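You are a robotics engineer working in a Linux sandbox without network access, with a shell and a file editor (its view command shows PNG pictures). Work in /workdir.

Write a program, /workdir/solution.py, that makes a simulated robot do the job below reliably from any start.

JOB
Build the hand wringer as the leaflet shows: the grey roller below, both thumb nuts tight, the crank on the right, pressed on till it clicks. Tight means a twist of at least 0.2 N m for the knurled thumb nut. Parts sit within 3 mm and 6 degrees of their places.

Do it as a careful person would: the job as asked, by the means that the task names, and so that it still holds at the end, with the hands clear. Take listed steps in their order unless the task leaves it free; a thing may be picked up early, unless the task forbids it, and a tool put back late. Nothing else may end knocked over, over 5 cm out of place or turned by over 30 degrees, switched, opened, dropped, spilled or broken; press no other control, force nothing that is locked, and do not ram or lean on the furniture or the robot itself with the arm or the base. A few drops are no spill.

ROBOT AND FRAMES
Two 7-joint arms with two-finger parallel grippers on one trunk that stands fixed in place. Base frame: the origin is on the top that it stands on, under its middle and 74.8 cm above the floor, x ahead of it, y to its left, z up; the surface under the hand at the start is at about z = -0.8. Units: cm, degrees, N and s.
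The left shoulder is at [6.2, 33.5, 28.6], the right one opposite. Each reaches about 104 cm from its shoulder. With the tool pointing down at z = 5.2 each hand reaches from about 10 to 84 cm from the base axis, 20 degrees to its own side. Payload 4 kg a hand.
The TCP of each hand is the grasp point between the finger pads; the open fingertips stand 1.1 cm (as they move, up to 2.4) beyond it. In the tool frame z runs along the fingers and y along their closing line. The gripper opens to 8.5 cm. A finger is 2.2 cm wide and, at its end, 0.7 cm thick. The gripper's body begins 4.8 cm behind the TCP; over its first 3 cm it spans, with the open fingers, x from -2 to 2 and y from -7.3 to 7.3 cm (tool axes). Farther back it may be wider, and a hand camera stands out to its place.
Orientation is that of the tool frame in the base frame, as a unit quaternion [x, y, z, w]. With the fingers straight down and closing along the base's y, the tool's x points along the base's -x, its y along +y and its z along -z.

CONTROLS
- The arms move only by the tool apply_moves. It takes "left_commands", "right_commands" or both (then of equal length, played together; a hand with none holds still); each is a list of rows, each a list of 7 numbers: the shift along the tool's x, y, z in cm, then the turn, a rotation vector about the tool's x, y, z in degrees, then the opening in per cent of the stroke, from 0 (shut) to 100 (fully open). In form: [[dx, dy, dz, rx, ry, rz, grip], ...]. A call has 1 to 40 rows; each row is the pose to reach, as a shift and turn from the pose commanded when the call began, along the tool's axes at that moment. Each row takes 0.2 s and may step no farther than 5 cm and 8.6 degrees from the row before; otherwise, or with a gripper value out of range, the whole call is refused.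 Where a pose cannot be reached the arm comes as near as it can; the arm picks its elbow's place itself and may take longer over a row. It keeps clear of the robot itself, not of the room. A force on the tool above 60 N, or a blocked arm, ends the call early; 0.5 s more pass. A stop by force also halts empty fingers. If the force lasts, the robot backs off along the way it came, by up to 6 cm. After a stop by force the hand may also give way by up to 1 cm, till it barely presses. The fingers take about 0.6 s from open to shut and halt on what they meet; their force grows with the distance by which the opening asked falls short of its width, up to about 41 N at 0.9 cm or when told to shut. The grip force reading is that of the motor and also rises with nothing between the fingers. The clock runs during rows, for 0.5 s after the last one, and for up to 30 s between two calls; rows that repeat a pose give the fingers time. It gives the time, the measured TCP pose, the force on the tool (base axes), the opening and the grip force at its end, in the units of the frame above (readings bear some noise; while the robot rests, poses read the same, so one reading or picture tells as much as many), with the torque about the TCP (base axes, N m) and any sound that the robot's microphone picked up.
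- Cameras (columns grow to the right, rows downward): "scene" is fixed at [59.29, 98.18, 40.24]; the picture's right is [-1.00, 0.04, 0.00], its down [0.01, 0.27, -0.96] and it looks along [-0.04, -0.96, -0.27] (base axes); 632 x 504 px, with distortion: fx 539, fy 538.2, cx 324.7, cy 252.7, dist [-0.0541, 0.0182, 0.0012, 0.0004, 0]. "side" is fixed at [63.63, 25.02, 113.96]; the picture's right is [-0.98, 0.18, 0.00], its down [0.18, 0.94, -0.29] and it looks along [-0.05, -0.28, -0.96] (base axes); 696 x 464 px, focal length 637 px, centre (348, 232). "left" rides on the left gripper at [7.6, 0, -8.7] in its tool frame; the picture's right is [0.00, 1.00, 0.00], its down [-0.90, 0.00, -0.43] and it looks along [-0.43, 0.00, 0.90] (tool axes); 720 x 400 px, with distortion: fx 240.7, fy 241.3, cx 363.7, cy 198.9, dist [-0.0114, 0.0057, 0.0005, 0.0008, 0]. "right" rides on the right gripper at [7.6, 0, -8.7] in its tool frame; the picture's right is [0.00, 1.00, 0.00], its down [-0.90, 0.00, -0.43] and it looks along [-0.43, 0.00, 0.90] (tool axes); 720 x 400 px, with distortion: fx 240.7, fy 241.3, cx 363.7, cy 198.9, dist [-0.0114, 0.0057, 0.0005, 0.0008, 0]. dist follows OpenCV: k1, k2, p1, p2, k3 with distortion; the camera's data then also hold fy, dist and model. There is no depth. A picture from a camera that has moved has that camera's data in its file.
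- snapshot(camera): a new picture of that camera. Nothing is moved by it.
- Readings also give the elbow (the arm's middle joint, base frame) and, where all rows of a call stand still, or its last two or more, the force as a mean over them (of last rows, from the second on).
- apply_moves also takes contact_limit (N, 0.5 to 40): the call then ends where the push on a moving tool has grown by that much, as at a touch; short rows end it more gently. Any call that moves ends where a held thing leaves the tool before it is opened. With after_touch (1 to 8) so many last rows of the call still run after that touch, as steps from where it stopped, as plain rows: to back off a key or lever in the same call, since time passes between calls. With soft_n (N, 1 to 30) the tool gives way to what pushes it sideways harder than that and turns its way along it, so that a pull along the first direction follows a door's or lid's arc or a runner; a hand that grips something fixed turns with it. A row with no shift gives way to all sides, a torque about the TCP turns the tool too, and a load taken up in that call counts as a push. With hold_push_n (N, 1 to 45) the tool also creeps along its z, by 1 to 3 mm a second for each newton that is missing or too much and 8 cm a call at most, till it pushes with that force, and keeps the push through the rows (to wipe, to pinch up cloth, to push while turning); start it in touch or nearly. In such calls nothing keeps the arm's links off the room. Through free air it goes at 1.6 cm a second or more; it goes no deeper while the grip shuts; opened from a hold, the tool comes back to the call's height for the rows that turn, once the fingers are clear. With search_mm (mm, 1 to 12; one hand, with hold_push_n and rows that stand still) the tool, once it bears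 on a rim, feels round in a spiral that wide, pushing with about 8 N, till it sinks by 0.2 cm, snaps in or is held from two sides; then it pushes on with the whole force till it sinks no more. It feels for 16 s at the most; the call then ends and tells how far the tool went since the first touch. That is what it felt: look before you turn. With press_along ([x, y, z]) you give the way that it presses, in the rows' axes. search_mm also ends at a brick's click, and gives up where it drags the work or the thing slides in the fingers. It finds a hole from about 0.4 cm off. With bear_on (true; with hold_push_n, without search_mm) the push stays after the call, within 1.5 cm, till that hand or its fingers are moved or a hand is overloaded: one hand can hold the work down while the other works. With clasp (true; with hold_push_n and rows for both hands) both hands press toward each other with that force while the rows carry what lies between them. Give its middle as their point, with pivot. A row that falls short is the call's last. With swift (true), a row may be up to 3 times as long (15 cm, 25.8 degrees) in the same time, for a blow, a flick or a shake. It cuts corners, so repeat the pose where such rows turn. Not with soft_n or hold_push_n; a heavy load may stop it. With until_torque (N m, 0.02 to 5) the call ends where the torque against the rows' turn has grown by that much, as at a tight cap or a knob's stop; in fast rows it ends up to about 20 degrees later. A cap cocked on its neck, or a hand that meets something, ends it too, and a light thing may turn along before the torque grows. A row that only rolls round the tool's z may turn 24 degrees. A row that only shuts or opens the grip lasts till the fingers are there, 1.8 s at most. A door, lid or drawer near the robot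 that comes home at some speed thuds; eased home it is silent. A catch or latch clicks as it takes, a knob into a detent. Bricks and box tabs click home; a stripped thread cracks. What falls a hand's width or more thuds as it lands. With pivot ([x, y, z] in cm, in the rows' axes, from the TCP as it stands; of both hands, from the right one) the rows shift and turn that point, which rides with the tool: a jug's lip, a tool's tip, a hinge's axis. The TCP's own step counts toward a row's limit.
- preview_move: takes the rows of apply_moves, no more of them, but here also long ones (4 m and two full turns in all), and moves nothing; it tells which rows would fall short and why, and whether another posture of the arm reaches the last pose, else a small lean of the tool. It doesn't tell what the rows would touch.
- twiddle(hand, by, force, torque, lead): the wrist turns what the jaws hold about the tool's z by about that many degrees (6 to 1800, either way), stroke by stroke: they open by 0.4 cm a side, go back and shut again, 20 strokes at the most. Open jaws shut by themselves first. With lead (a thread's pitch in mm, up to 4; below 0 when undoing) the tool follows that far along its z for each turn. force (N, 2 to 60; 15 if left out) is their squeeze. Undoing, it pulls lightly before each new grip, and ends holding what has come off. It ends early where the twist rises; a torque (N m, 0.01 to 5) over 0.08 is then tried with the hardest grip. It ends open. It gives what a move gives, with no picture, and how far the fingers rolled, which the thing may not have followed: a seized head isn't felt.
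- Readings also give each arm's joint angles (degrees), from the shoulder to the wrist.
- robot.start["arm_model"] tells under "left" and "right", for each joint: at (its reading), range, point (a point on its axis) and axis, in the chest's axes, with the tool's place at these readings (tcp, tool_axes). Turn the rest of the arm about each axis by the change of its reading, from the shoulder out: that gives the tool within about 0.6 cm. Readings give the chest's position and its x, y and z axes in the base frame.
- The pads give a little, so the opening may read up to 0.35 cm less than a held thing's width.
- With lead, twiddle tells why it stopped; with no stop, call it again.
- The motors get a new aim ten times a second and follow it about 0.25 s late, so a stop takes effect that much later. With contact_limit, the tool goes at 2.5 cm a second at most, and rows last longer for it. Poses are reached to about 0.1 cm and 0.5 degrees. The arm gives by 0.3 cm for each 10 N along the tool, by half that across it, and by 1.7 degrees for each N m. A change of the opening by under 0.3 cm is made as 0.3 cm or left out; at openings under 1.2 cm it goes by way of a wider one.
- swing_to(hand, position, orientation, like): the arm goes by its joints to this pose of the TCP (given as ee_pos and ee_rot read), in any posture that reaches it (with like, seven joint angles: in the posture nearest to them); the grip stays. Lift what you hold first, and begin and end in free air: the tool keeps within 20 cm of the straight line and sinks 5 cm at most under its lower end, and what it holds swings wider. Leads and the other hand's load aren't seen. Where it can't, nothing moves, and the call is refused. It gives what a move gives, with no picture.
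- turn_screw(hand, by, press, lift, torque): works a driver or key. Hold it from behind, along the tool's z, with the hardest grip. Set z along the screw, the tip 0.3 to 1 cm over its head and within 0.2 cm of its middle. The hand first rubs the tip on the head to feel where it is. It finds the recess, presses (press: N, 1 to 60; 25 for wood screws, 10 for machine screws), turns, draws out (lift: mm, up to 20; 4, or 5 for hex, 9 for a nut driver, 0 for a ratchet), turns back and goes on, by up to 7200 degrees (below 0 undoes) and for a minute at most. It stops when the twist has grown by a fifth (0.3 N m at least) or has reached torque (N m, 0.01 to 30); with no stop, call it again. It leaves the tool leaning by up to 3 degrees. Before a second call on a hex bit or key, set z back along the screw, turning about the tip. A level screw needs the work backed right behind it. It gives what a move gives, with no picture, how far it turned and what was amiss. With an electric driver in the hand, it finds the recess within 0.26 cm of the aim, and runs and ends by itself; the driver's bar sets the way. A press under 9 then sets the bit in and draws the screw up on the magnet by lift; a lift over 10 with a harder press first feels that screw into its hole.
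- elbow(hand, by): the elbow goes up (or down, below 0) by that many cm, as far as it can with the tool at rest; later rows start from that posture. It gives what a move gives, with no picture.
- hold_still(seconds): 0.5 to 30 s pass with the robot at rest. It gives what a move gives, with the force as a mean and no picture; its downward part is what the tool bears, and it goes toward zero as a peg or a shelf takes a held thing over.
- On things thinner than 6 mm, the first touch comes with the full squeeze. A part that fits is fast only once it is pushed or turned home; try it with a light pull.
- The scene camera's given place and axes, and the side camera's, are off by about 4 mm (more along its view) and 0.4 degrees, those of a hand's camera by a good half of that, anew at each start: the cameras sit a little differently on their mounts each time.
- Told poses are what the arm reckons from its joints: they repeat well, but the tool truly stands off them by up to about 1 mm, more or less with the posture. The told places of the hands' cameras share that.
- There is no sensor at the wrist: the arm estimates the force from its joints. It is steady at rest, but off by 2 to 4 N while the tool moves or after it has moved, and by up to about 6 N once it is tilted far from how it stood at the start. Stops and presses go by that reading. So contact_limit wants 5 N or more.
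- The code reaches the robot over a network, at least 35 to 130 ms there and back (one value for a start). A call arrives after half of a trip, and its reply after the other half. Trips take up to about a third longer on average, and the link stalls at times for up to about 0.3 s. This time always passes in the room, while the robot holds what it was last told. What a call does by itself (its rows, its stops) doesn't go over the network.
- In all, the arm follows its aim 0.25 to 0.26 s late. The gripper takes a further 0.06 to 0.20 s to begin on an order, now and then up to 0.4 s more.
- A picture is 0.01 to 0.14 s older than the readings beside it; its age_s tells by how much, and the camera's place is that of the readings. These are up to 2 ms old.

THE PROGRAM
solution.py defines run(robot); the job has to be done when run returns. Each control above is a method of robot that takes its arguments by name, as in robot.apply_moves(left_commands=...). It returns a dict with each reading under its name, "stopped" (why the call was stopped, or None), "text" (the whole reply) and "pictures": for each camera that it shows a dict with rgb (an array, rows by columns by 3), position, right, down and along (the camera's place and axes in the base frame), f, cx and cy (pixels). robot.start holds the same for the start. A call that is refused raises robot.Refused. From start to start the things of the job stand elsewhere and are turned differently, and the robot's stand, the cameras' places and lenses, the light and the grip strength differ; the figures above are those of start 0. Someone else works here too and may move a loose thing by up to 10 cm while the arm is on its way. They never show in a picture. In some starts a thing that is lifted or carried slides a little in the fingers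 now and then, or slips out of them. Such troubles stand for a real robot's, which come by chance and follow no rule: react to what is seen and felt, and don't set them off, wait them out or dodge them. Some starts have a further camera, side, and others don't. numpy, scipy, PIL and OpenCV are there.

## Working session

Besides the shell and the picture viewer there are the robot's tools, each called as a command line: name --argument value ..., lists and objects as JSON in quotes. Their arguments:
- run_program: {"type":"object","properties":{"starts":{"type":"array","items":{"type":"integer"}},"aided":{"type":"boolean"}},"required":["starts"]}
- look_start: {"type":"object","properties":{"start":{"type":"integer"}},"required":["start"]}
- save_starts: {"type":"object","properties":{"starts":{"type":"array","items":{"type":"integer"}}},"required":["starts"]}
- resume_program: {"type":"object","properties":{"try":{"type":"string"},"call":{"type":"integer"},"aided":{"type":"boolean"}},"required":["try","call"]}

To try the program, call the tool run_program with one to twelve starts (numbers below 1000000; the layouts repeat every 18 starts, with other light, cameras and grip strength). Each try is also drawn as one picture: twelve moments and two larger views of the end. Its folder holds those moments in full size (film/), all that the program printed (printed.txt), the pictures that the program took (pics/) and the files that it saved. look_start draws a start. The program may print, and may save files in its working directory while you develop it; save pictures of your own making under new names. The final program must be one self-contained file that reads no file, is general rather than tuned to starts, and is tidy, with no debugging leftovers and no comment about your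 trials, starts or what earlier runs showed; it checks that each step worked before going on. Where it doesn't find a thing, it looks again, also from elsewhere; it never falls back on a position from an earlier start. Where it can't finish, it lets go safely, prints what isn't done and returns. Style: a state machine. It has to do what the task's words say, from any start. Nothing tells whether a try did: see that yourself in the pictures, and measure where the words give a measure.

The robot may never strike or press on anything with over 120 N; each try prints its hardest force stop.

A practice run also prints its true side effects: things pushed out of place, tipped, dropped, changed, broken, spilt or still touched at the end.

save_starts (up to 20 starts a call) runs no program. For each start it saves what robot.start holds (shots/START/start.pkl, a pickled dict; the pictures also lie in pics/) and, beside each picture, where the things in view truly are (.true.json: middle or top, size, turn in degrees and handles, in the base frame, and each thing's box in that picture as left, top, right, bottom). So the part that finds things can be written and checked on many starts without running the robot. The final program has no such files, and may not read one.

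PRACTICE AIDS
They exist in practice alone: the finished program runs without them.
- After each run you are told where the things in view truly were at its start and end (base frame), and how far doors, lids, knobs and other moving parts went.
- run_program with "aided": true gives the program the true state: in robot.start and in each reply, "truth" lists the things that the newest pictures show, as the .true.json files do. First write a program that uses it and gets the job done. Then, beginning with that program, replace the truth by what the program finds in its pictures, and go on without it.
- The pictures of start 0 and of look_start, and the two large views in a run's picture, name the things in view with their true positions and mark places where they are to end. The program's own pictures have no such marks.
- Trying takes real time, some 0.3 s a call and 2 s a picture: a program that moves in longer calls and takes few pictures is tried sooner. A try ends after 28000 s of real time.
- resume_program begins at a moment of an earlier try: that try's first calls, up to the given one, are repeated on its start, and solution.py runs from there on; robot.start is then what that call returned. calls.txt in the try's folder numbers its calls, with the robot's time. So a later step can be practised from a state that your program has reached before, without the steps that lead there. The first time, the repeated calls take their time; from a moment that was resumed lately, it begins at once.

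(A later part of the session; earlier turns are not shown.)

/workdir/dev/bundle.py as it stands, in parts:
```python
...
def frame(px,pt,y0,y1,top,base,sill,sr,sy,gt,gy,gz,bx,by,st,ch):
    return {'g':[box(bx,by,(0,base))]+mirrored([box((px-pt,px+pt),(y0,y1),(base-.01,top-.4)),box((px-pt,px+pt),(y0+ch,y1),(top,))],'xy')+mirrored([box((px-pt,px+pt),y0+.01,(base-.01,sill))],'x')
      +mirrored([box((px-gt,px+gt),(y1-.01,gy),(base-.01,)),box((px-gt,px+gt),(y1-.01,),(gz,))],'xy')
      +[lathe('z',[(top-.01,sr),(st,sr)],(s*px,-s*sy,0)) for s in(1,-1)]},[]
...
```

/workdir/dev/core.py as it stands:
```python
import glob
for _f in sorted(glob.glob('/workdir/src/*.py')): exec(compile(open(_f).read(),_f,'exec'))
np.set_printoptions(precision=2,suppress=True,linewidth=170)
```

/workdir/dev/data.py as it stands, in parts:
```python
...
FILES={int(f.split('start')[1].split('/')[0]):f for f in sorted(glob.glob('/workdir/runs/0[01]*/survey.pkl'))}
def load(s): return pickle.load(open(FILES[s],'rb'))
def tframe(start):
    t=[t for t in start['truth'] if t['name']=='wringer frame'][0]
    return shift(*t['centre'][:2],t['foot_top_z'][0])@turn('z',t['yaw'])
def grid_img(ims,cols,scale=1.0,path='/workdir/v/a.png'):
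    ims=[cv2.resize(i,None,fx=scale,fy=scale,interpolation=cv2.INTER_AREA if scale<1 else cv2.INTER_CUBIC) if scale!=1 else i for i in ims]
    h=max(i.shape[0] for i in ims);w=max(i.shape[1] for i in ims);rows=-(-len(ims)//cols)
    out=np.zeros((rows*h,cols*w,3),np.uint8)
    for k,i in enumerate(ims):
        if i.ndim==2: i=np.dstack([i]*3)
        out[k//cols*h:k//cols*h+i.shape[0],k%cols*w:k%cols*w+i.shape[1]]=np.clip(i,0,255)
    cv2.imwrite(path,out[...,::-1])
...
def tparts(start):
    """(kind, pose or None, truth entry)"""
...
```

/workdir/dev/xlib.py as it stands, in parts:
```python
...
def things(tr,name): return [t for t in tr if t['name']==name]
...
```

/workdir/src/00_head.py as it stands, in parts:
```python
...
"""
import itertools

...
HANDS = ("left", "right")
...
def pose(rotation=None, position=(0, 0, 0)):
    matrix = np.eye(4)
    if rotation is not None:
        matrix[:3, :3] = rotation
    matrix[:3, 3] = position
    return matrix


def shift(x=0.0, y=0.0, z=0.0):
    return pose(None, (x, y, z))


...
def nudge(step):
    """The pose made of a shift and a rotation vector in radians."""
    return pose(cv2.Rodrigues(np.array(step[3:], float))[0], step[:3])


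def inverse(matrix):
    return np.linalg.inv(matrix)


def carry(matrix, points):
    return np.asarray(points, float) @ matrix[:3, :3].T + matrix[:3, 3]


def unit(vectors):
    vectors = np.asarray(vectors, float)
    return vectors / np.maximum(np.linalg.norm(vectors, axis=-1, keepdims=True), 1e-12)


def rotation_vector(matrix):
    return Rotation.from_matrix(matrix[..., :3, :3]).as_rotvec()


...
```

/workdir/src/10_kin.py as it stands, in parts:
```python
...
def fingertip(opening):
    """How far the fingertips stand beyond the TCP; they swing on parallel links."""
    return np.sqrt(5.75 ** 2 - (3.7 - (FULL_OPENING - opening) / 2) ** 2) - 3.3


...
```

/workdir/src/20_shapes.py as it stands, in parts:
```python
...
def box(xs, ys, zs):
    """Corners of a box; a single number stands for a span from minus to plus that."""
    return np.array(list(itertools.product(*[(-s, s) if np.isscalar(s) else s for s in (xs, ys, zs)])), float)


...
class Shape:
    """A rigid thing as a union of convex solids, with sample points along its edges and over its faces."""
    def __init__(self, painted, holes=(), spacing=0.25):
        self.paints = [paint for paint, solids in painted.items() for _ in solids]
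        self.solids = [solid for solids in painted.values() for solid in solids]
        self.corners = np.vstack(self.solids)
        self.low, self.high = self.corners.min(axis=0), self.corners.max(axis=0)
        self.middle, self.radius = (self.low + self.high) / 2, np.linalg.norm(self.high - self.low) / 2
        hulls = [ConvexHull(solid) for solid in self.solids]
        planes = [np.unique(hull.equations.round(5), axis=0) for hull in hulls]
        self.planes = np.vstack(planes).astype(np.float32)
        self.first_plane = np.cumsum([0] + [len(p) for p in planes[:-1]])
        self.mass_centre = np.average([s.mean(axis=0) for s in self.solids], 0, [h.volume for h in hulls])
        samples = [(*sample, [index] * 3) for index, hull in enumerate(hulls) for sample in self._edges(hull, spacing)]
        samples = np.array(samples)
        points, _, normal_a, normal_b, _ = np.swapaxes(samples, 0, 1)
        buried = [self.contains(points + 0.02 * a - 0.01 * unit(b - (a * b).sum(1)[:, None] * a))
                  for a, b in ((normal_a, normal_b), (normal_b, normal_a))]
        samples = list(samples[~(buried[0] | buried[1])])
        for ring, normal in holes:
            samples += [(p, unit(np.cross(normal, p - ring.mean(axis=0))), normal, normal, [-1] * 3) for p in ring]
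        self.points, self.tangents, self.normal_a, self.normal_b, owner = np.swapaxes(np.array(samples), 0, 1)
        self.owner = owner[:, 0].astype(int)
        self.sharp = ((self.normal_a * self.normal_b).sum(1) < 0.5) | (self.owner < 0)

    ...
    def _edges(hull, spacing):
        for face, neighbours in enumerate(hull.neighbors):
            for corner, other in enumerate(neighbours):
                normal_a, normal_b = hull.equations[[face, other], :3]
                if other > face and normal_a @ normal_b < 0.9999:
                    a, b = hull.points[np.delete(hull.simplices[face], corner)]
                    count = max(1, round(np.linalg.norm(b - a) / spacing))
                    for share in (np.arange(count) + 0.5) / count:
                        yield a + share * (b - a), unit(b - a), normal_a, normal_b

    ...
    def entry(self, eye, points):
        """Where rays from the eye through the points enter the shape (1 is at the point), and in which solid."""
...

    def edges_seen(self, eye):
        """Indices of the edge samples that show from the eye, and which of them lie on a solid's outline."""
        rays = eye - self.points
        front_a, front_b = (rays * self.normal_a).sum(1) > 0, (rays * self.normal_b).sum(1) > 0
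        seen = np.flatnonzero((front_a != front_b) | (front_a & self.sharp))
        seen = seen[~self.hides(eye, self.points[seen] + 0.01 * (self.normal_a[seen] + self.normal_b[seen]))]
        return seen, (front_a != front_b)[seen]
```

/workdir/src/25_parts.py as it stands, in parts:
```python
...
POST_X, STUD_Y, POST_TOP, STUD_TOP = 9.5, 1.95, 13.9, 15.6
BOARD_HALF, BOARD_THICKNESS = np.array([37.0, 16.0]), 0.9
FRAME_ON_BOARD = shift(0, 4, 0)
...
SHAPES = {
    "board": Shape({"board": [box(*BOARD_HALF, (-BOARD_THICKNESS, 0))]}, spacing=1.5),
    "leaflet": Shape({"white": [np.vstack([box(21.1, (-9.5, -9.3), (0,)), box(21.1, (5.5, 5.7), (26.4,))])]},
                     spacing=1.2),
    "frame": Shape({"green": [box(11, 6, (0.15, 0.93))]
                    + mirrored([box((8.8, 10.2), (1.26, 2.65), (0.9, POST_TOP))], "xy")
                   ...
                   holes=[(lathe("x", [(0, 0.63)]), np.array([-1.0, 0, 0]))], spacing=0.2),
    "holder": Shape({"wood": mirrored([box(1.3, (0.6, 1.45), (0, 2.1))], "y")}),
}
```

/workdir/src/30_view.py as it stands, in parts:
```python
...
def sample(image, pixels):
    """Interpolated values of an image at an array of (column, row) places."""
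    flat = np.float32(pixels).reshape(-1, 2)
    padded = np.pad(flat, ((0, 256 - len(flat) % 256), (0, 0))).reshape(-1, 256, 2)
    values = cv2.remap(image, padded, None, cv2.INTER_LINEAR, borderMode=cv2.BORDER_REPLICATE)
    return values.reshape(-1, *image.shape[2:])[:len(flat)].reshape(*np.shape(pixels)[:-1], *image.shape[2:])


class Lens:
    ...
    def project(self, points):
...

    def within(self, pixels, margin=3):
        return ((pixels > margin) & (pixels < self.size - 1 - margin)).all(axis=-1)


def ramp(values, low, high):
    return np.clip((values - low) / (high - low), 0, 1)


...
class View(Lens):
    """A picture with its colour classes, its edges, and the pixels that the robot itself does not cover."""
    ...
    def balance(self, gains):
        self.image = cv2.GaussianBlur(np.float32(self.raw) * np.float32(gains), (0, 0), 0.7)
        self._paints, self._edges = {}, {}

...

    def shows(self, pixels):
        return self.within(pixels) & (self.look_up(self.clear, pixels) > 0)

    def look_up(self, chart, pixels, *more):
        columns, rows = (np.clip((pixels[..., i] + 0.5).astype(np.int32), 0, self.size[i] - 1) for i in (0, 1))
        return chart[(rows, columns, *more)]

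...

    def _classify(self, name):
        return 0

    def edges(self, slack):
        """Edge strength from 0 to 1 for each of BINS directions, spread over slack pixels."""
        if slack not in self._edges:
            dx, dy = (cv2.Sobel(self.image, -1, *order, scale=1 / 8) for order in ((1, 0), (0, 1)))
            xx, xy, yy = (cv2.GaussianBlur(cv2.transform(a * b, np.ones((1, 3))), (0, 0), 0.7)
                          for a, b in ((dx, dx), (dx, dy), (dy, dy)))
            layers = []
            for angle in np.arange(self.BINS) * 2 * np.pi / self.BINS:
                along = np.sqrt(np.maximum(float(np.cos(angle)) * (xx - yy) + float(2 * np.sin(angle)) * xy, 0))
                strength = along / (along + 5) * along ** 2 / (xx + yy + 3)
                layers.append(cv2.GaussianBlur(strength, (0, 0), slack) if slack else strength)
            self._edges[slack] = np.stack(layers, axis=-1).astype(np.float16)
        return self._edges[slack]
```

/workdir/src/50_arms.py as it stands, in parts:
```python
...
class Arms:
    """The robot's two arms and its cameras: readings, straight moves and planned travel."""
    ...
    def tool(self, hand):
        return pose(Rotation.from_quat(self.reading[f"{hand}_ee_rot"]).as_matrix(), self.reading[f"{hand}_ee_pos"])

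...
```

```bash
cd /workdir && python3 - <<'E'
import re
s=open('src/30_view.py').read()
s=s.replace('''    def _classify(self, name):
        return 0
''','''    def _classify(self, name):
        """Colours are judged against the board, which the gains make mid grey."""
        smooth = cv2.GaussianBlur(self.image, (0, 0), 0.8) + 3
        bright = smooth[..., 1] / 128
        red, blue = np.log(smooth[..., 0] / smooth[..., 1]), np.log(smooth[..., 2] / smooth[..., 1])
        plain = ramp(np.abs(red + blue), 0.22, 0.12)
        if name == "green":
            return ramp(red, -0.1, -0.24)
        if name == "red":
            return ramp(red + 0.4 * blue, 0.3, 0.5)
        if name == "gold":
            return ramp(-blue - red, 0.12, 0.3) * ramp(red, -0.1, 0) * ramp(blue, -0.2, -0.35)
        if name == "wood":
            return ramp(red - blue, 0.2, 0.3) * plain
        if name == "board":
            return ramp(np.hypot(red, blue), 0.12, 0.04) * ramp(bright, 0.3, 0.5)
        if name == "slate":
            return ramp(blue, 0.015, 0.06) * ramp(bright, 1.0, 0.8) * ramp(np.abs(red), 0.15, 0.08)
        if name == "white":
            pale = np.maximum(ramp(red - blue, 0.015, 0.06) * ramp(bright, 0.3, 0.5), ramp(bright, 1.3, 1.5))
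            return pale * ramp(red - blue, 0.27, 0.18) * plain
        spread = cv2.GaussianBlur(np.abs(self.image[..., 1] - cv2.GaussianBlur(self.image[..., 1], (0, 0), 2.5)), (0, 0), 2)
        return ramp(spread, 2.5, 8) * ramp(red - blue, 0.15, 0.05) * ramp(red, -0.15, -0.05)
''')
s=s.replace('''    def within(self, pixels, margin=3):''','''    def slopes(self, points):
        """How each point's pixel moves as the point moves along the base's axes: (point, column or row, axis)."""
        pixels = self.project(points[:, None] + 0.01 * np.eye(4, 3))
        return np.swapaxes(pixels[:, :3] - pixels[:, 3:], 1, 2) / 0.01

    def within(self, pixels, margin=3):''')
open('src/30_view.py','w').write(s)
s=open('src/20_shapes.py').read()
s=s.replace('''        self.mass_centre = np.average([s.mean(axis=0) for s in self.solids], 0, [h.volume for h in hulls])
''','''        self.mass_centre = np.average([s.mean(axis=0) for s in self.solids], 0, [h.volume for h in hulls])
        main = [i for i, paint in enumerate(self.paints) if paint == self.paints[0]]
        area, random = sum(hulls[i].area for i in main), np.random.default_rng(0)
        self.inner = np.vstack([random.dirichlet(np.full(len(self.solids[i]), 2.5 / len(self.solids[i])),
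                                                 round(60 * hulls[i].area / area)) @ self.solids[i] for i in main])
''')
open('src/20_shapes.py','w').write(s)
s=open('src/25_parts.py').read()
s=s.replace('''    "holder": Shape(''','''    "pad strip": Shape({"steel": [box((1.09, 1.1), 0.26, (-3.745, -0.4))]}, spacing=0.1),
    "holder": Shape(''')
open('src/25_parts.py','w').write(s)
E
cat > src/35_fit.py <<'E'

# ---------------------------------------------------------------- fitting shapes to pictures

class Thing:
    """Something in the room and the pose that it is believed to have."""

    def __init__(self, kind, place):
        self.kind, self.shape, self.pose = kind, SHAPES[kind], place

    @property
    def middle(self):
        return carry(self.pose, self.shape.middle)

    def hides(self, view, points):
        into = inverse(self.pose)
        return self.shape.hides(carry(into, view.pose[:3, 3]), carry(into, points))


def in_sight(view, points, others):
    shown = view.shows(view.project(points))
    for thing in others:
        if shown.any():
            shown[shown] = ~thing.hides(view, points[shown])
    return shown


class Outline:
    """The edges of a thing as one picture should show them; their normals point out of the thing."""

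    def __init__(self, thing, view, others=(), most=400):
        shape, others = thing.shape, [other for other in others if other is not thing]
        eye = carry(inverse(thing.pose), view.pose[:3, 3])
        seen, rim = shape.edges_seen(eye, most)
        shown = in_sight(view, carry(thing.pose, np.vstack([shape.points[seen], shape.inner])), others)
        self.inner = carry(thing.pose, shape.inner[shown[len(seen):]])
        self.share = shown[:len(seen)].mean() if len(seen) else 0.0
        seen, rim = seen[shown[:len(seen)]], rim[shown[:len(seen)]]
        local, tangents = shape.points[seen], shape.tangents[seen]
        outward = unit(np.cross(tangents, local - eye))
        outward *= np.where((outward * (shape.normal_a + shape.normal_b)[seen]).sum(1) < 0, -1, 1)[:, None]
        beside = local + outward * (3.5 / view.focal[0] * np.linalg.norm(local - eye, axis=1))[:, None]
        rim[rim] = np.isinf(shape.entry(eye, beside[rim])[0])
        self.view, self.rim, self.outer = view, rim, carry(thing.pose, beside[rim])
        self.paint, self.paints = shape.paints[0], np.array(shape.paints)[np.maximum(shape.owner[seen], 0)]
        self.points = carry(thing.pose, local)
        self.pixels, self.slopes = view.project(self.points), view.slopes(self.points)
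        along, out = ((self.slopes @ (v @ thing.pose[:3, :3].T)[..., None])[..., 0] for v in (tangents, outward))
        self.normals = unit(along)[:, ::-1] * [1, -1]
        self.normals *= np.where((self.normals * out).sum(1) < 0, -1, 1)[:, None]
        self.lengths = np.linalg.norm(along, axis=1) * shape.lengths[seen] * max(1.0, len(shape.points) / 3 / most)
        self.bins = np.int32(np.arctan2(*self.normals.T[::-1]) / np.pi * View.BINS + View.BINS + 0.5) % View.BINS

    def matches(self, reach):
        """For each edge sample, how many pixels outward the likeliest edge lies, and how distinct it is."""
        steps = np.arange(-reach - 1.5, reach + 1.51, 0.5)
        places = self.pixels[:, None] + steps[:, None] * self.normals[:, None]
        aside = (self.normals[:, ::-1] * [1, -1])[:, None]
        profiles = sample(self.view.image, np.array([places - aside, places, places + aside]))
        across = np.linalg.norm((profiles[:, :, 2:] - profiles[:, :, :-2]).mean(axis=0), axis=-1)
        along = np.linalg.norm(profiles[2] - profiles[0], axis=-1)[:, 2:-2] / 2
        before, at, after = across[:, :-2], across[:, 1:-1], across[:, 2:]
        distinct = at ** 2 / (at ** 2 + 2 * along ** 2 + 30) * ((at >= before) & (at > after))
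        for paint in {"green", "gold", "red"} & set(self.paints):
            mine = self.paints == paint
            inside = places[mine, 2:-2] - 2 * self.normals[mine, None]
            distinct[mine] *= 0.25 + 0.75 * sample(self.view.paint(paint), inside)
        best = (distinct * at ** 0.25 * np.exp(-1.4 * (steps[2:-2] / reach) ** 2)).argmax(axis=1)
        before, at, after, distinct = (a[np.arange(len(best)), best] for a in (before, at, after, distinct))
        return steps[2:-2][best] + np.clip((after - before) / (2 * at - before - after + 1e-6), -1, 1) / 4, distinct

    def equations(self, reach):
        """Each sample's miss in pixels and its weight in a least-squares fit."""
        misses, distinct = self.matches(reach)
        weights = distinct * np.minimum(self.lengths / 4, 1.5) * np.where(self.rim, 1, 0.6)
        return misses, weights / (1 + (misses / (0.4 * reach)) ** 2) * (1.5 / reach)

    def rates(self, axes):
        """How the samples' pixels move outward with shifts along and turns about the given axes."""
        pulls = (self.normals[:, None] @ self.slopes)[:, 0] @ axes[:3, :3]
        return np.c_[pulls, np.cross(carry(inverse(axes), self.points), pulls)]

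    def colour(self, offsets):
        """How well the thing's colour fills the outline and ends there, for each offset of the thing."""
        chart = self.view.paint(self.paint)
        inside, outside = (self.view.look_up(chart, self._shifted(points, offsets)).mean(axis=1) if len(points) else 0.3
                           for points in (self.inner, self.outer))
        return inside - 0.7 * outside

    def scan(self, offsets, slack):
        """A rough agreement with the picture for each offset of the thing."""
        weights = self.lengths * np.where(self.rim, 1, 0.5)
        edges = self.view.look_up(self.view.edges(slack), self._shifted(self.points, offsets), self.bins)
        return 1.5 * (np.float32(edges) @ weights) / weights.sum() + 0.5 * self.colour(offsets)

    def agreement(self):
        """From about 0 where the picture shows nothing of the kind to 1 where every edge is in its place."""
        misses, distinct = self.matches(2.0)
        weights = self.lengths * np.where(self.rim, 1, 0.4)
        edges = (np.sqrt(distinct) * np.exp(-0.5 * (misses / 1.3) ** 2)) @ weights / weights.sum()
        return 0.65 * edges + 0.35 * np.mean(self.colour(np.zeros((1, 3))))

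    def _shifted(self, points, offsets):
        moves = np.float32(offsets) @ np.float32(self.view.slopes(points)).reshape(-1, 3).T
        return moves.reshape(len(offsets), -1, 2) + np.float32(self.view.project(points))


def outlines(thing, views, others=(), most=400):
    drawn = (Outline(thing, view, others, most) for view in views)
    return [outline for outline in drawn if len(outline.points) > 5]


def agreement(thing, views, others=()):
    """How well the pictures bear out a thing's pose, and the largest share of it that one of them shows."""
    drawn = outlines(thing, views, others)
    if not drawn:
        return 0.0, 0.0
    weights = [outline.lengths.sum() for outline in drawn]
    return np.average([outline.agreement() for outline in drawn], weights=weights), max(o.share for o in drawn)


def stiffness(spread):
    """Weights that hold a fit near its first guess, from spreads in cm and in degrees."""
    return 1 / np.r_[spread[:3], np.radians(spread[3:])] ** 2


def refine(thing, views, others, spread, axes=None, reaches=(4, 3, 3, 2, 2, 1.5)):
    """Moves a thing onto the edges in the pictures; spread tells how far it may go along and about the axes."""
    axes = shift(*thing.middle) if axes is None else axes
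    first, hold, step = inverse(axes) @ thing.pose, stiffness(spread), np.zeros(6)
    for reach in reaches:
        normal, pull = np.diag(hold), -hold * step
        for outline in outlines(thing, views, others):
            (misses, weights), rates = outline.equations(reach), outline.rates(axes)
            normal += rates.T @ (weights[:, None] * rates)
            pull += rates.T @ (weights * misses)
        step += np.linalg.solve(normal, pull)
        thing.pose = axes @ nudge(step) @ first


def calibrate(frame, views, corrections, others=(), reaches=(8, 7, 6, 5, 4, 3, 3, 2, 2, 1.5)):
    """Fits the frame, the mounts of the hand cameras and each picture's own small offset all at once.

    The grey strips on the finger pads tie each camera to its gripper.
    """
    hold = np.concatenate([stiffness([2, 2, 1, 0.1, 0.1, 10])] + [stiffness([0.3] * 6)] * 2
                          + [stiffness([0.04] * 3 + [0.06] * 3)] * len(views))
    steps, first = np.zeros((3 + len(views), 6)), frame.pose
    for reach in reaches:
        normal, pull = np.diag(hold), -hold * steps.ravel()
        for index, view in enumerate(views):
            mount, half = 1 + HANDS.index(view.camera), view.opening / 2 + 0.42
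            strips = [Thing("pad strip", view.tool @ shift(0, y, fingertip(view.opening))) for y in (-half, half)]
            for thing in (frame, *strips):
                for outline in outlines(thing, [view if thing is frame else view.unmasked()], others):
                    misses, weights = outline.equations(reach)
                    rates = np.zeros((len(misses), *steps.shape))
                    rates[:, mount] = -outline.rates(view.pose)
                    if thing is frame:
                        rates[:, 0], rates[:, 3 + index] = outline.rates(frame.pose), rates[:, mount]
                    else:
                        weights *= carry(inverse(thing.pose), outline.points)[:, 2] < -1.6
                    rates = rates.reshape(len(misses), -1)
                    normal += rates.T @ (weights[:, None] * rates)
                    pull += rates.T @ (weights * misses)
        steps += np.linalg.solve(normal, pull).reshape(-1, 6)
        frame.pose = first @ nudge(steps[0])
        corrections.update(zip(HANDS, map(nudge, steps[1:3])))
        for view, step in zip(views, steps[3:]):
            view.pose = view.told @ corrections[view.camera] @ nudge(step)
E
python3 - <<'E'
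s=open('/workdir/src/20_shapes.py').read()
s=s.replace('''        samples = [(*sample, [index] * 3) for index, hull in enumerate(hulls) for sample in self._edges(hull, spacing)]
        samples = np.array(samples)
''','''        samples = np.array([(*sample, [index, length, 0]) for index, hull in enumerate(hulls)
                            for *sample, length in self._edges(hull, spacing)])
''')
s=s.replace('''            samples += [(p, unit(np.cross(normal, p - ring.mean(axis=0))), normal, normal, [-1] * 3) for p in ring]
        self.points, self.tangents, self.normal_a, self.normal_b, owner = np.swapaxes(np.array(samples), 0, 1)
        self.owner = owner[:, 0].astype(int)
''','''            more = [-1, np.linalg.norm(ring[1] - ring[0]), 0]
            samples += [(p, unit(np.cross(normal, p - ring.mean(axis=0))), normal, normal, more) for p in ring]
        self.points, self.tangents, self.normal_a, self.normal_b, more = np.swapaxes(np.array(samples), 0, 1)
        self.owner, self.lengths = more[:, 0].astype(int), more[:, 1]
''')
s=s.replace('''yield a + share * (b - a), unit(b - a), normal_a, normal_b''','''yield a + share * (b - a), unit(b - a), normal_a, normal_b, np.linalg.norm(b - a) / count''')
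s=s.replace('''    def edges_seen(self, eye):
        """Indices of the edge samples that show from the eye, and which of them lie on a solid's outline."""''','''    def edges_seen(self, eye, most):
        """Indices of edge samples that show from the eye, which lie on a solid's outline, and the thinning."""''')
s=s.replace('''        seen = seen[~self.hides(eye''','''        thinning = len(seen) // most + 1
        seen = seen[::thinning]
        seen = seen[~self.hides(eye''')
s=s.replace("return seen, (front_a != front_b)[seen]","return seen, (front_a != front_b)[seen], thinning")
open('/workdir/src/20_shapes.py','w').write(s)
s=open('/workdir/src/35_fit.py').read()
s=s.replace("seen, rim = shape.edges_seen(eye, most)","seen, rim, thinning = shape.edges_seen(eye, most)").replace(" * max(1.0, len(shape.points) / 3 / most)"," * thinning").replace("most=400","most=1500")
open('/workdir/src/35_fit.py','w').write(s)
s=open('/workdir/src/30_view.py').read()
s=s.replace('''    def shows(self, pixels):''','''    def unmasked(self):
        whole = copy.copy(self)
        whole.clear = np.ones_like(self.clear)
        return whole

    def shows(self, pixels):''')
open('/workdir/src/30_view.py','w').write(s)
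s=open('/workdir/src/00_head.py').read()
s=s.replace("import itertools","import copy\nimport itertools")
open('/workdir/src/00_head.py','w').write(s)
E
cd dev && cat >> data.py <<'E'
class FakeRobot:
    Refused=Exception
    def __init__(s,start): s.start=start
def views_of(k):
    s,log=load(k);A=Arms(FakeRobot(s));sv=[A.view(c,p) for c,p in s['pictures'].items()];vs=[]
    for cam,pic,rd,_ in log:
        A.reading=rd;vs.append(A.view(cam,pic))
    return s,A,sv,vs
def bal(vs,F):
    grid=carry(F,[(x,y,0) for x in np.arange(-35,35,1.) for y in np.arange(-18,11,1.)])
    for v in vs:
        p=v.project(grid);c=sample(v.image,p[v.shows(p)]);l=np.log(c+2);ok=(np.abs(l[:,0]-l[:,1])<.12)&(np.abs(l[:,2]-l[:,1]+.08)<.15);v.balance(128/np.median(c[ok],axis=0))
def draw(v,things,sc=1,crop=None,others=()):
    im=cv2.resize(v.raw,None,fx=sc,fy=sc,interpolation=cv2.INTER_CUBIC)
    for t in things:
        for o in outlines(t,[v if t.kind!='pad strip' else v.unmasked()],others):
            for p in o.pixels:
                q=np.int32((p+.5)*sc);im[q[1],q[0]]=(255,0,255) if t.kind!='crank' else (0,255,255)
    if crop is not None:
        c,r=crop;c=np.int32(v.project(np.array(c))*sc);r=int(r*sc);im=np.pad(im,((r,r),(r,r),(0,0)));c=np.clip(c,0,v.size*sc);im=im[c[1]:c[1]+2*r,c[0]:c[0]+2*r]
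    return im
E
cat > p1.py <<'E'
from data import *
import time,sys
E=[]
for k in sorted(FILES):
    s,A,sv,vs=views_of(k);F=tframe(s);bal(vs,F);fr=Thing('frame',F@nudge([.3,-.3,.3,0,0,.02]));t0=time.time()
    calibrate(fr,vs,A.corrections);d=inverse(F)@fr.pose;E.append(fr.pose[:3,3]-F[:3,3])
    print(k,E[-1],np.degrees(rotation_vector(d)),*[np.r_[c[:3,3],np.degrees(rotation_vector(c))] for c in map(A.corrections.get,HANDS)],np.round(agreement(fr,vs)[0],2),round(time.time()-t0,1))
print(np.mean(E,0),np.std(E,0))
ims=[]
for v in (vs[0],vs[4]):
    for y in (-1,1):
        t=Thing('pad strip',v.tool@shift(0,y*(v.opening/2+.42),fingertip(v.opening)));ims.append(np.clip(draw(v,[t],4,(t.middle,50))*1.5,0,255))
grid_img(ims,4)
E
python3 p1.py
```

```text
0 [ 0.   -0.11 -0.36] [ 0.36 -0.1   1.07] [-0.15  0.13  0.17  0.64  0.67 -0.33] [-0.01  0.22  0.08  0.6   0.33  0.2 ] 0.8 0.4
1 [ 0.07  0.03 -0.24] [0.   0.03 0.07] [-0.2   0.13 -0.03  0.3   0.38 -0.14] [-0.05  0.16  0.39  0.31  0.   -0.7 ] 0.76 0.4
2 [-0.08  0.01 -0.09] [ 0.08 -0.12 -0.2 ] [-0.07 -0.11  0.19  0.45 -0.12  0.02] [ 0.12  0.11  0.1  -0.26 -0.16 -0.02] 0.83 0.5
4 [ 0.12  0.05 -0.13] [ 0.1  -0.08  0.08] [ 0.05  0.11 -0.07  0.4   0.34  0.55] [ 0.02  0.07  0.34  0.41 -0.37  0.09] 0.82 0.5
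5 [-0.    0.03 -0.14] [0.16 0.06 0.51] [ 0.06 -0.02  0.41  0.35 -0.27 -0.16] [0.11 0.03 0.03 0.07 0.03 0.1 ] 0.83 0.4
6 [-0.07 -0.01 -0.25] [0.27 0.01 0.32] [ 0.04  0.23  0.02  0.24 -0.16  0.07] [-0.09  0.02  0.3  -0.03 -0.15 -0.06] 0.77 0.4
7 [ 0.03  0.   -0.25] [0.2  0.02 0.44] [-0.24  0.    0.22  0.4   0.36 -0.5 ] [-0.12 -0.05  0.27  0.36  0.74 -0.93] 0.76 0.4
8 [-0.01  0.01  0.05] [ 0.02 -0.01 -0.45] [ 0.19 -0.05  0.16  0.38 -0.17  0.03] [ 0.02 -0.   -0.02 -0.   -0.1  -0.  ] 0.82 0.4
9 [ 0.01 -0.28  0.71] [ 0.01 -0.04 -0.53] [ 0.05  0.05 -0.06  0.13  0.38  0.35] [ 0.04 -0.23 -0.27 -0.6  -0.39  0.17] 0.81 0.4
10 [-0.1  -0.04 -0.02] [0.05 0.   0.01] [ 0.   -0.11  0.25  0.28  0.26 -0.09] [ 0.16  0.06  0.05  0.49 -0.38 -0.22] 0.79 0.4
11 [-0.06  0.07 -0.04] [-0.02 -0.18 -0.09] [-0.14 -0.18  0.19  0.21  0.21 -0.3 ] [ 0.11  0.01  0.08  0.51 -0.32 -0.4 ] 0.79 0.5
12 [ 0.13 -0.13 -0.33] [-0.13 -0.12  0.39] [ 0.19  0.06 -0.4   0.28 -0.18  0.21] [-0.09 -0.05  0.04  0.02 -0.16  0.16] 0.83 0.4
13 [ 0.12  0.02 -0.3 ] [ 0.14 -0.05  0.08] [ 0.07  0.17  0.38  0.48  0.2  -0.2 ] [ 0.08  0.01 -0.28  0.02 -0.01 -0.62] 0.8 0.4
14 [-0.    0.08  0.03] [-0.04 -0.08 -0.46] [ 0.01 -0.03  0.47  0.    0.1   0.07] [-0.02 -0.04  0.01  0.16  0.19  0.01] 0.78 0.4
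15 [-0.01 -0.   -0.34] [0.2  0.07 0.4 ] [ 0.18 -0.17  0.33  0.75 -0.14 -0.13] [ 0.19 -0.03  0.02  0.01  0.05  0.13] 0.78 0.5
16 [ 0.04 -0.02 -0.02] [ 0.06 -0.04  0.15] [-0.07  0.08 -0.01  0.1   0.16 -0.39] [ 0.27 -0.09  0.53  0.13 -0.69 -0.19] 0.8 0.5
17 [ 0.09 -0.04 -0.39] [-0.11 -0.04  0.2 ] [ 0.11  0.    0.49  0.84 -0.46  0.06] [-0.02 -0.02  0.09  0.14 -0.06 -0.17] 0.76 0.4
39 [ 0.04 -0.01 -0.07] [0.05 0.01 0.12] [ 0.02 -0.15  0.49  0.3  -0.02  0.16] [ 0.17  0.    0.03 -0.08 -0.05  0.05] 0.8 0.5
[ 0.02 -0.02 -0.12] [0.07 0.08 0.24]
```

View /workdir/v/a.png

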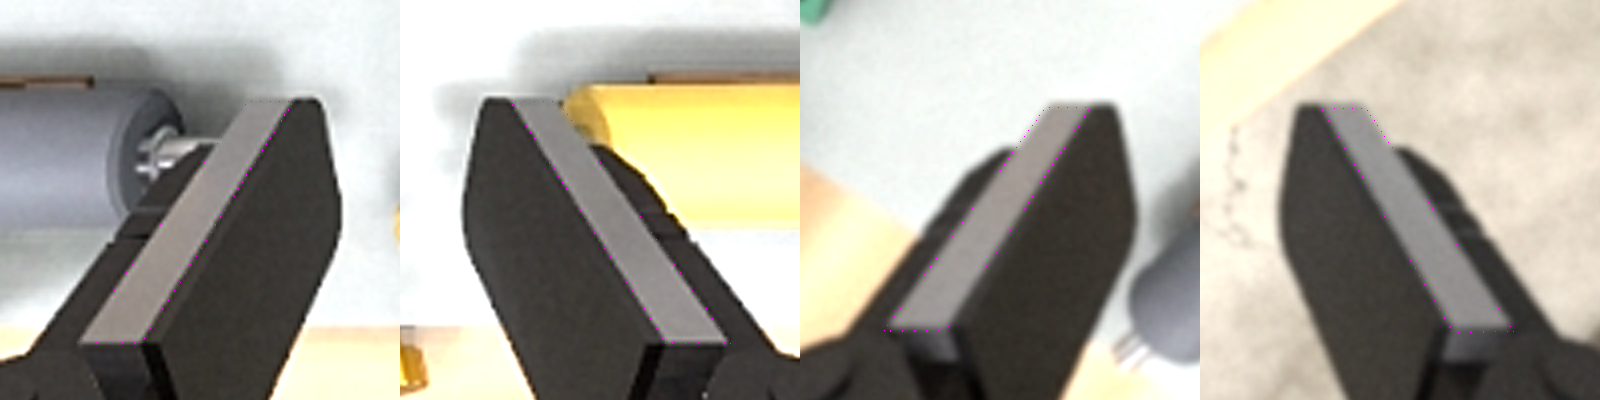

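```bash
cd /workdir && python3 - <<'E'
s=open('src/35_fit.py').read()
i=s.index('def calibrate')
s=s[:i]+'''def calibrate(things, views, corrections, spread=(2, 2, 1, 0.02, 0.02, 10), reaches=np.repeat((8, 6, 4, 3, 2, 1.5), 3)):
    """Fits things that stand level, the hand cameras' mounts and each picture's own small offset all at once.

    The grey strips on the finger pads tie each camera to its gripper.
    """
    hold = np.concatenate([stiffness([0.3] * 6)] * 2 + [stiffness([0.03] * 3 + [0.04] * 3)] * len(views)
                          + [stiffness(spread)] * len(things))
    steps, firsts = np.zeros((len(hold) // 6, 6)), [thing.pose for thing in things]
    for reach in reaches:
        normal, pull = np.diag(hold), -hold * steps.ravel()
        for index, view in enumerate(views):
            mount, half = HANDS.index(view.camera), view.opening / 2 + 0.42
            strips = [Thing("pad strip", view.tool @ shift(0, y, fingertip(view.opening))) for y in (-half, half)]
            for thing in (*things, *strips*STRIPS):
                for outline in outlines(thing, [view.unmasked() if thing in strips else view], things):
                    misses, weights = outline.equations(reach)
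                    rates = np.zeros((len(misses), *steps.shape))
                    rates[:, mount] = -outline.rates(view.pose)
                    if thing in strips:
                        weights *= carry(inverse(thing.pose), outline.points)[:, 2] < -1.6
                    else:
                        rates[:, 2 + index] = rates[:, mount]
                        rates[:, 2 + len(views) + things.index(thing)] = outline.rates(thing.pose)
                    rates = rates.reshape(len(misses), -1)
                    normal += rates.T @ (weights[:, None] * rates)
                    pull += rates.T @ (weights * misses)
        steps += np.linalg.solve(normal, pull).reshape(-1, 6)
        corrections.update(zip(HANDS, map(nudge, steps)))
        for view, step in zip(views, steps[2:]):
            view.pose = view.told @ corrections[view.camera] @ nudge(step)
        for thing, first, step in zip(things, firsts, steps[2 + len(views):]):
            thing.pose = first @ nudge(step)
STRIPS=1
'''
open('src/35_fit.py','w').write(s)
E
cd dev && cat > p2.py <<'E'
from data import *
import core,time
core.STRIPS=0
R=[];M=[];C={};D={}
for k in sorted(FILES):
    s,A,sv,vs=views_of(k);F=tframe(s);bal(vs,F)
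    th=[Thing('frame',F),Thing('board',F@shift(0,-4,0))]+[Thing(a,b) for a,b,c in tparts(s) if b is not None];P0=[t.pose for t in th]
    calibrate(th,vs,A.corrections,spread=(.03,.03,.02,.02,.02,.3));C[k]=(dict(A.corrections),[v.pose for v in vs])
    for t,p in zip(th,P0): D.setdefault(t.kind,[]).append(np.r_[(inverse(p)@t.pose)[:3,3],agreement(t,vs,th)[0]])
    for h in HANDS:
        c=A.corrections[h];M.append(np.r_[c[:3,3],np.degrees(rotation_vector(c))])
        for v in vs:
            if v.camera!=h: continue
            u=v.unmasked();u.pose=v.told@c
            for y in (-1,1):
                t=Thing('pad strip',v.tool@shift(0,y*(v.opening/2+.42),fingertip(v.opening)));o=Outline(t,u);m,d=o.matches(4);L=carry(inverse(t.pose),o.points);r=o.rates(t.pose);top=L[:,0]>1.099
                end=top&(L[:,2]<-3.74);out=top&~end&(L[:,2]<-1.6)&(L[:,1]*y>0);inn=top&~end&(L[:,2]<-1.6)&(L[:,1]*y<0);far=top&(L[:,2]>-.41)
                R.append([np.median(m[end]/r[end,2]),np.median(m[far]/r[far,2]),y*np.median(m[out]/r[out,1]),y*np.median(m[inn]/r[inn,1])])
M=np.array(M);R=np.array(R).reshape(len(M),-1,4).mean(1);np.set_printoptions(precision=3)
print('mount mean',M.mean(0),'std',M.std(0));print('strip end,far,outer,inner',R.mean(0),R.std(0),v.opening,fingertip(v.opening))
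for k in D: print(k,np.mean(D[k],0),np.std(D[k],0),np.min(D[k],0)[3])
pickle.dump(C,open('truecal.pkl','wb'))
E
time python3 p2.py
```

```text
mount mean [-0.02  -0.081 -0.06   0.059  0.009  0.013] std [0.16  0.16  0.314 0.149 0.115 0.121]
strip end,far,outer,inner [-0.046  0.023  0.017  0.015] [0.048 0.068 0.024 0.023] 8.51 1.097212185009952
frame [-0.001  0.024  0.02   0.804] [0.026 0.022 0.011 0.022] 0.7666508063578489
board [-0.009 -0.002 -0.071  0.87 ] [0.024 0.026 0.007 0.014] 0.8397711357101082
liner [-0.004  0.003  0.01   0.781] [0.034 0.027 0.006 0.066] 0.6111428836126578
spring [ 0.    -0.001 -0.003  0.759] [0.015 0.017 0.003 0.048] 0.6102409918889437
block [ 0.004 -0.003  0.019  0.79 ] [0.037 0.04  0.008 0.03 ] 0.7190255100460428
grey roller [-0.021 -0.016  0.009  0.814] [0.017 0.025 0.004 0.024] 0.765045212477756
yellow roller [0.024 0.001 0.004 0.891] [0.017 0.026 0.01  0.014] 0.8739289276788312
bar [ 0.005 -0.    -0.007  0.848] [0.03  0.032 0.008 0.012] 0.8278518359573536
nut [0.002 0.006 0.001 0.822] [0.019 0.017 0.006 0.067] 0.7094033747362338
real	0m59.086s
user	1m53.489s
sys	0m0.148s
```

```bash
cd /workdir/dev && sed -i '1a import os; os.environ.setdefault("OPENBLAS_NUM_THREADS","1")' core.py && cat >> data.py <<'E'
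def cal_views(k):
    s,A,sv,vs=views_of(k);F=tframe(s);bal(vs,F);c,ps=pickle.load(open('/workdir/dev/truecal.pkl','rb'))[k];A.corrections.update(c)
    for v,p in zip(vs,ps): v.pose=p
    return s,A,sv,vs,F
E
cat > p3.py <<'E'
from data import *
D={};ims=[]
for k in sorted(FILES):
    s,A,sv,vs,F=cal_views(k);b=Thing('board',F@shift(0,-4,0));fr=Thing('frame',F)
    for o in outlines(b,vs,[fr]):
        m,d=o.matches(3);L=carry(inverse(b.pose),o.points);r=o.rates(b.pose)
        for ax in (0,1):
            for top in (0,1):
              for rim in (0,1):
                sel=(np.abs(L[:,ax])>BOARD_HALF[ax]-.01)&((L[:,2]>-.01)==top)&(d>.2)&(o.rim==rim)
                D.setdefault((ax,top,rim),[]).extend(m[sel]/r[sel,ax]*np.sign(L[sel,ax]))
    if k in (14,2):
        for v in vs:
            for c in ((-37,-16,0),(37,16,0),(-37,16,0),(-18.5,.5,1)):
                p=carry(b.pose,c)
                if v.shows(v.project(p)) and np.linalg.norm(p-v.pose[:3,3])<34: ims.append(draw(v,[b,Thing('holder',F@shift(-18.5,-3.5,0))],4,(p,25)))
for k in D: print(k,len(D[k]),np.percentile(D[k],[25,50,75]) if D[k] else '')
grid_img(ims[:16],8)
E
python3 p3.py
```

```text
(0, 0, 0) 0 
(0, 0, 1) 215 [-0.08 -0.04  0.01]
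(0, 1, 0) 199 [-0.05  0.    0.04]
(0, 1, 1) 3126 [-0.11 -0.06 -0.  ]
(1, 0, 0) 0 
(1, 0, 1) 16 [-0.82 -0.17  0.63]
(1, 1, 0) 0 
(1, 1, 1) 7875 [-0.16 -0.06  0.04]
```

View /workdir/v/a.png

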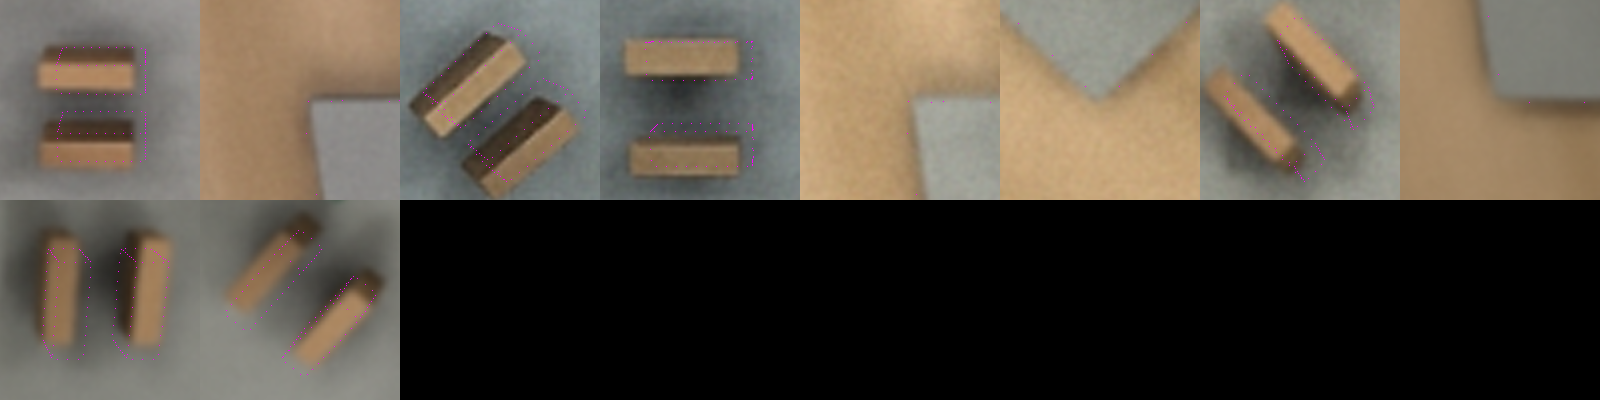

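```bash
cd /workdir && python3 - <<'E'
s=open('src/25_parts.py').read()
s=s.replace("np.array([37.0, 16.0])","np.array([36.95, 15.95])").replace("box(1.3, (0.6, 1.45), (0, 2.1))","box(1.4, (0.78, 1.58), (0, 2.1))").replace("(-3.745, -0.4)","(-3.78, -0.4)")
open('src/25_parts.py','w').write(s)
s=open('src/35_fit.py').read()
s=s.replace("view.opening / 2 + 0.42","view.opening / 2 + 0.435")
open('src/35_fit.py','w').write(s)
E
cd dev && cat > p1.py <<'E'
from data import *
import time,sys
E=[];M=[];TC=pickle.load(open('truecal.pkl','rb'));rg=np.random.default_rng(1)
for k in sorted(FILES):
    s,A,sv,vs=views_of(k);F=tframe(s);bal(vs,F);fr=Thing('frame',F@nudge(rg.normal(0,[.25,.25,.25,0,0,.01])));b=Thing('board',fr.pose@shift(0,-4,0));t0=time.time()
    calibrate([fr,b],vs,A.corrections);d=inverse(F)@fr.pose;E.append(fr.pose[:3,3]-F[:3,3])
    m=[np.r_[c[:3,3],np.degrees(rotation_vector(c))] for c in [inverse(TC[k][0][h])@A.corrections[h] for h in HANDS]];M+=m
    print(k,E[-1],(inverse(fr.pose)@b.pose)[:3,3],*m,np.round(agreement(fr,vs)[0],2),round(time.time()-t0,1))
print(np.mean(E,0),np.std(E,0),np.mean(M,0),np.std(M,0))
E
python3 p1.py
```

```text
0 [ 0.06 -0.08 -0.12] [ 0.02 -3.92 -0.2 ] [-0.23  0.22  0.28  0.35  0.15 -0.14] [-0.15  0.23  0.29  0.34  0.21 -0.2 ] 0.79 1.0
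1 [ 0.14  0.03 -0.2 ] [ 0.04 -4.01 -0.07] [-0.21  0.11  0.29  0.05  0.18 -0.19] [ 0.19  0.19  0.37  0.5  -0.03 -0.48] 0.75 0.9
2 [-0.1  -0.01  0.06] [-0.01 -4.06 -0.07] [ 0.09  0.04 -0.01 -0.   -0.04 -0.04] [ 0.09 -0.04 -0.01 -0.01 -0.03 -0.06] 0.83 1.0
4 [ 0.08 -0.04  0.02] [-0.02 -4.   -0.07] [-0.08  0.08  0.06  0.06  0.03 -0.  ] [ 0.06 -0.06 -0.   -0.03 -0.05 -0.03] 0.82 1.0
5 [ 0.01  0.12 -0.18] [-0.03 -3.99 -0.08] [ 0.18  0.21  0.28  0.17 -0.06 -0.11] [ 0.03 -0.1   0.24 -0.02 -0.04 -0.02] 0.83 1.0
6 [-0.03  0.04 -0.21] [-0.07 -3.98 -0.1 ] [ 0.22  0.21  0.32  0.3  -0.16  0.07] [ 0.1  -0.19  0.3  -0.1  -0.2   0.13] 0.77 1.0
7 [ 0.16  0.04 -0.24] [ 0.01 -4.   -0.14] [-0.25  0.18  0.4   0.18  0.19 -0.49] [ 0.09  0.39  0.49  0.85  0.42 -0.55] 0.75 0.9
8 [-0.01  0.01  0.13] [ 0.01 -4.02 -0.09] [-0.01  0.04 -0.04  0.01 -0.    0.01] [ 0.06  0.   -0.03  0.   -0.03 -0.02] 0.81 1.0
9 [-0.01 -0.17  0.55] [-0.04 -4.02 -0.05] [-0.05  0.23 -0.52  0.04  0.07  0.07] [ 0.41 -0.32 -0.63 -0.88 -0.41 -0.02] 0.81 0.8
10 [-0.02 -0.05  0.03] [-0.03 -3.99 -0.08] [-0.04  0.09  0.01  0.1   0.03 -0.15] [ 0.14  0.17  0.08  0.26 -0.03 -0.26] 0.81 1.0
11 [-0.07  0.05  0.13] [ 0.01 -4.02 -0.11] [ 0.01  0.03 -0.04 -0.03 -0.02 -0.03] [ 0.03  0.03 -0.06  0.03 -0.01 -0.07] 0.8 1.0
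12 [ 0.13 -0.13 -0.27] [ 0.06 -4.05 -0.04] [ 0.27  0.15  0.33  0.12 -0.13  0.03] [ 0.04 -0.04  0.22  0.13 -0.12  0.19] 0.83 1.0
13 [ 0.15  0.09 -0.22] [-0.   -4.03 -0.11] [-0.25  0.16  0.38  0.09  0.18 -0.33] [-0.33  0.16  0.35  0.4   0.49 -0.62] 0.79 0.9
14 [-0.02  0.09  0.07] [-0.02 -4.01 -0.08] [ 0.    0.   -0.02 -0.   -0.    0.02] [ 0.05 -0.07 -0.02 -0.03 -0.03 -0.04] 0.77 0.9
15 [ 0.06  0.04 -0.42] [ 0.05 -3.95 -0.1 ] [-0.06  0.38  0.54  0.54  0.05 -0.01] [ 0.03 -0.15  0.4   0.08  0.02 -0.16] 0.76 1.0
16 [ 0.04 -0.02  0.01] [-0.03 -4.02 -0.09] [ 0.02  0.06  0.05  0.09 -0.02 -0.09] [ 0.16  0.15  0.11  0.21 -0.16 -0.08] 0.81 1.0
17 [ 0.06 -0.04 -0.11] [-0.06 -4.   -0.15] [ 0.23  0.22  0.22  0.31 -0.16  0.16] [ 0.1  -0.04  0.06  0.03 -0.08  0.07] 0.76 0.9
39 [ 0.04 -0.   -0.03] [-0.04 -4.   -0.06] [-0.    0.04  0.02  0.05 -0.03  0.01] [ 0.01 -0.06  0.15 -0.03 -0.04  0.03] 0.8 1.0
[ 0.04 -0.   -0.06] [0.07 0.07 0.21] [ 0.03  0.07  0.14  0.12  0.   -0.1 ] [0.15 0.15 0.24 0.26 0.16 0.19]
```

```bash
cd /workdir && python3 - <<'E'
s=open('src/35_fit.py').read()
s=s.replace("weights *= carry(inverse(thing.pose), outline.points)[:, 2] < -1.6","weights *= (carry(inverse(thing.pose), outline.points)[:, 2] > -3.77) | (reach <= 2)")
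open('src/35_fit.py','w').write(s)
s=open('src/25_parts.py').read()
s=s.replace("(-3.78, -0.4)","(-3.78, -0.38)")
open('src/25_parts.py','w').write(s)
E
cd dev; python3 p1.py
```

```text
0 [ 0.09 -0.09 -0.39] [ 0.04 -3.91 -0.23] [-0.32  0.19  0.55  0.38  0.22 -0.19] [-0.24  0.15  0.59  0.41  0.3  -0.2 ] 0.78 1.0
1 [ 0.14  0.04 -0.18] [ 0.07 -4.   -0.06] [-0.21  0.12  0.3   0.09  0.2  -0.12] [ 0.01 -0.02  0.17  0.11  0.09 -0.26] 0.77 0.9
2 [-0.1  -0.01  0.06] [-0.01 -4.06 -0.07] [ 0.09  0.04 -0.01 -0.   -0.04 -0.03] [ 0.09 -0.04 -0.01 -0.01 -0.03 -0.06] 0.83 1.0
4 [ 0.18 -0.01 -0.23] [ 0.02 -3.99 -0.09] [-0.25  0.19  0.34  0.17  0.09  0.13] [ 0.07 -0.22  0.26 -0.06 -0.12  0.06] 0.82 1.0
5 [ 0.02  0.11 -0.18] [-0.03 -3.99 -0.08] [ 0.17  0.2   0.28  0.18 -0.06 -0.13] [ 0.03 -0.11  0.23 -0.02 -0.02 -0.04] 0.83 1.0
6 [-0.03  0.04 -0.33] [-0.08 -3.99 -0.1 ] [ 0.25  0.16  0.43  0.29 -0.18  0.06] [ 0.1  -0.26  0.42 -0.11 -0.2   0.15] 0.76 1.0
7 [ 0.17  0.03 -0.34] [ 0.   -3.99 -0.13] [-0.26  0.16  0.46  0.18  0.17 -0.5 ] [ 0.08  0.31  0.64  0.82  0.48 -0.54] 0.75 0.8
8 [-0.01  0.01  0.13] [ 0.01 -4.02 -0.09] [-0.01  0.04 -0.04  0.01 -0.01  0.  ] [ 0.06 -0.   -0.03  0.   -0.03 -0.02] 0.81 1.0
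9 [ 0.   -0.13  0.45] [-0.03 -4.02 -0.05] [-0.05  0.17 -0.41  0.03  0.06  0.05] [ 0.41 -0.38 -0.51 -0.87 -0.45 -0.07] 0.81 0.8
10 [-0.01 -0.05  0.03] [-0.02 -3.99 -0.07] [-0.04  0.09  0.02  0.08  0.04 -0.17] [ 0.26  0.37  0.09  0.58 -0.19 -0.36] 0.79 1.0
11 [-0.08  0.02  0.18] [ 0.02 -4.01 -0.15] [ 0.    0.03 -0.05 -0.03 -0.   -0.12] [ 0.16  0.29 -0.04  0.31 -0.11 -0.28] 0.8 1.0
12 [ 0.14 -0.11 -0.45] [ 0.04 -4.05 -0.04] [ 0.29  0.09  0.47  0.1  -0.13  0.  ] [ 0.03 -0.12  0.41  0.13 -0.09  0.15] 0.83 0.9
13 [ 0.23  0.07 -0.19] [-0.01 -4.03 -0.16] [-0.24  0.25  0.43  0.14  0.14 -0.33] [-0.04 -0.05  0.13  0.19  0.03 -0.54] 0.79 0.9
14 [-0.02  0.09  0.07] [-0.02 -4.01 -0.08] [ 0.    0.01 -0.03 -0.   -0.    0.02] [ 0.05 -0.07 -0.03 -0.02 -0.03 -0.04] 0.77 0.9
15 [-0.02  0.   -0.12] [-0.01 -3.98 -0.08] [ 0.08  0.17  0.19  0.2  -0.05 -0.02] [ 0.02 -0.06  0.12  0.03 -0.04 -0.03] 0.78 1.0
16 [ 0.04 -0.02  0.  ] [-0.03 -4.02 -0.09] [ 0.02  0.06  0.05  0.09 -0.02 -0.1 ] [ 0.16  0.15  0.13  0.21 -0.16 -0.08] 0.81 1.0
17 [ 0.06 -0.04 -0.13] [-0.05 -4.01 -0.14] [ 0.22  0.22  0.23  0.32 -0.15  0.15] [ 0.1  -0.08  0.1  -0.01 -0.1   0.06] 0.76 0.9
39 [ 0.04 -0.   -0.03] [-0.04 -4.   -0.06] [-0.    0.04  0.02  0.05 -0.03  0.02] [ 0.01 -0.06  0.15 -0.02 -0.04  0.04] 0.8 1.0
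[ 0.05 -0.   -0.09] [0.09 0.06 0.22] [ 0.03  0.06  0.17  0.11 -0.01 -0.09] [0.16 0.16 0.25 0.25 0.16 0.18]
```

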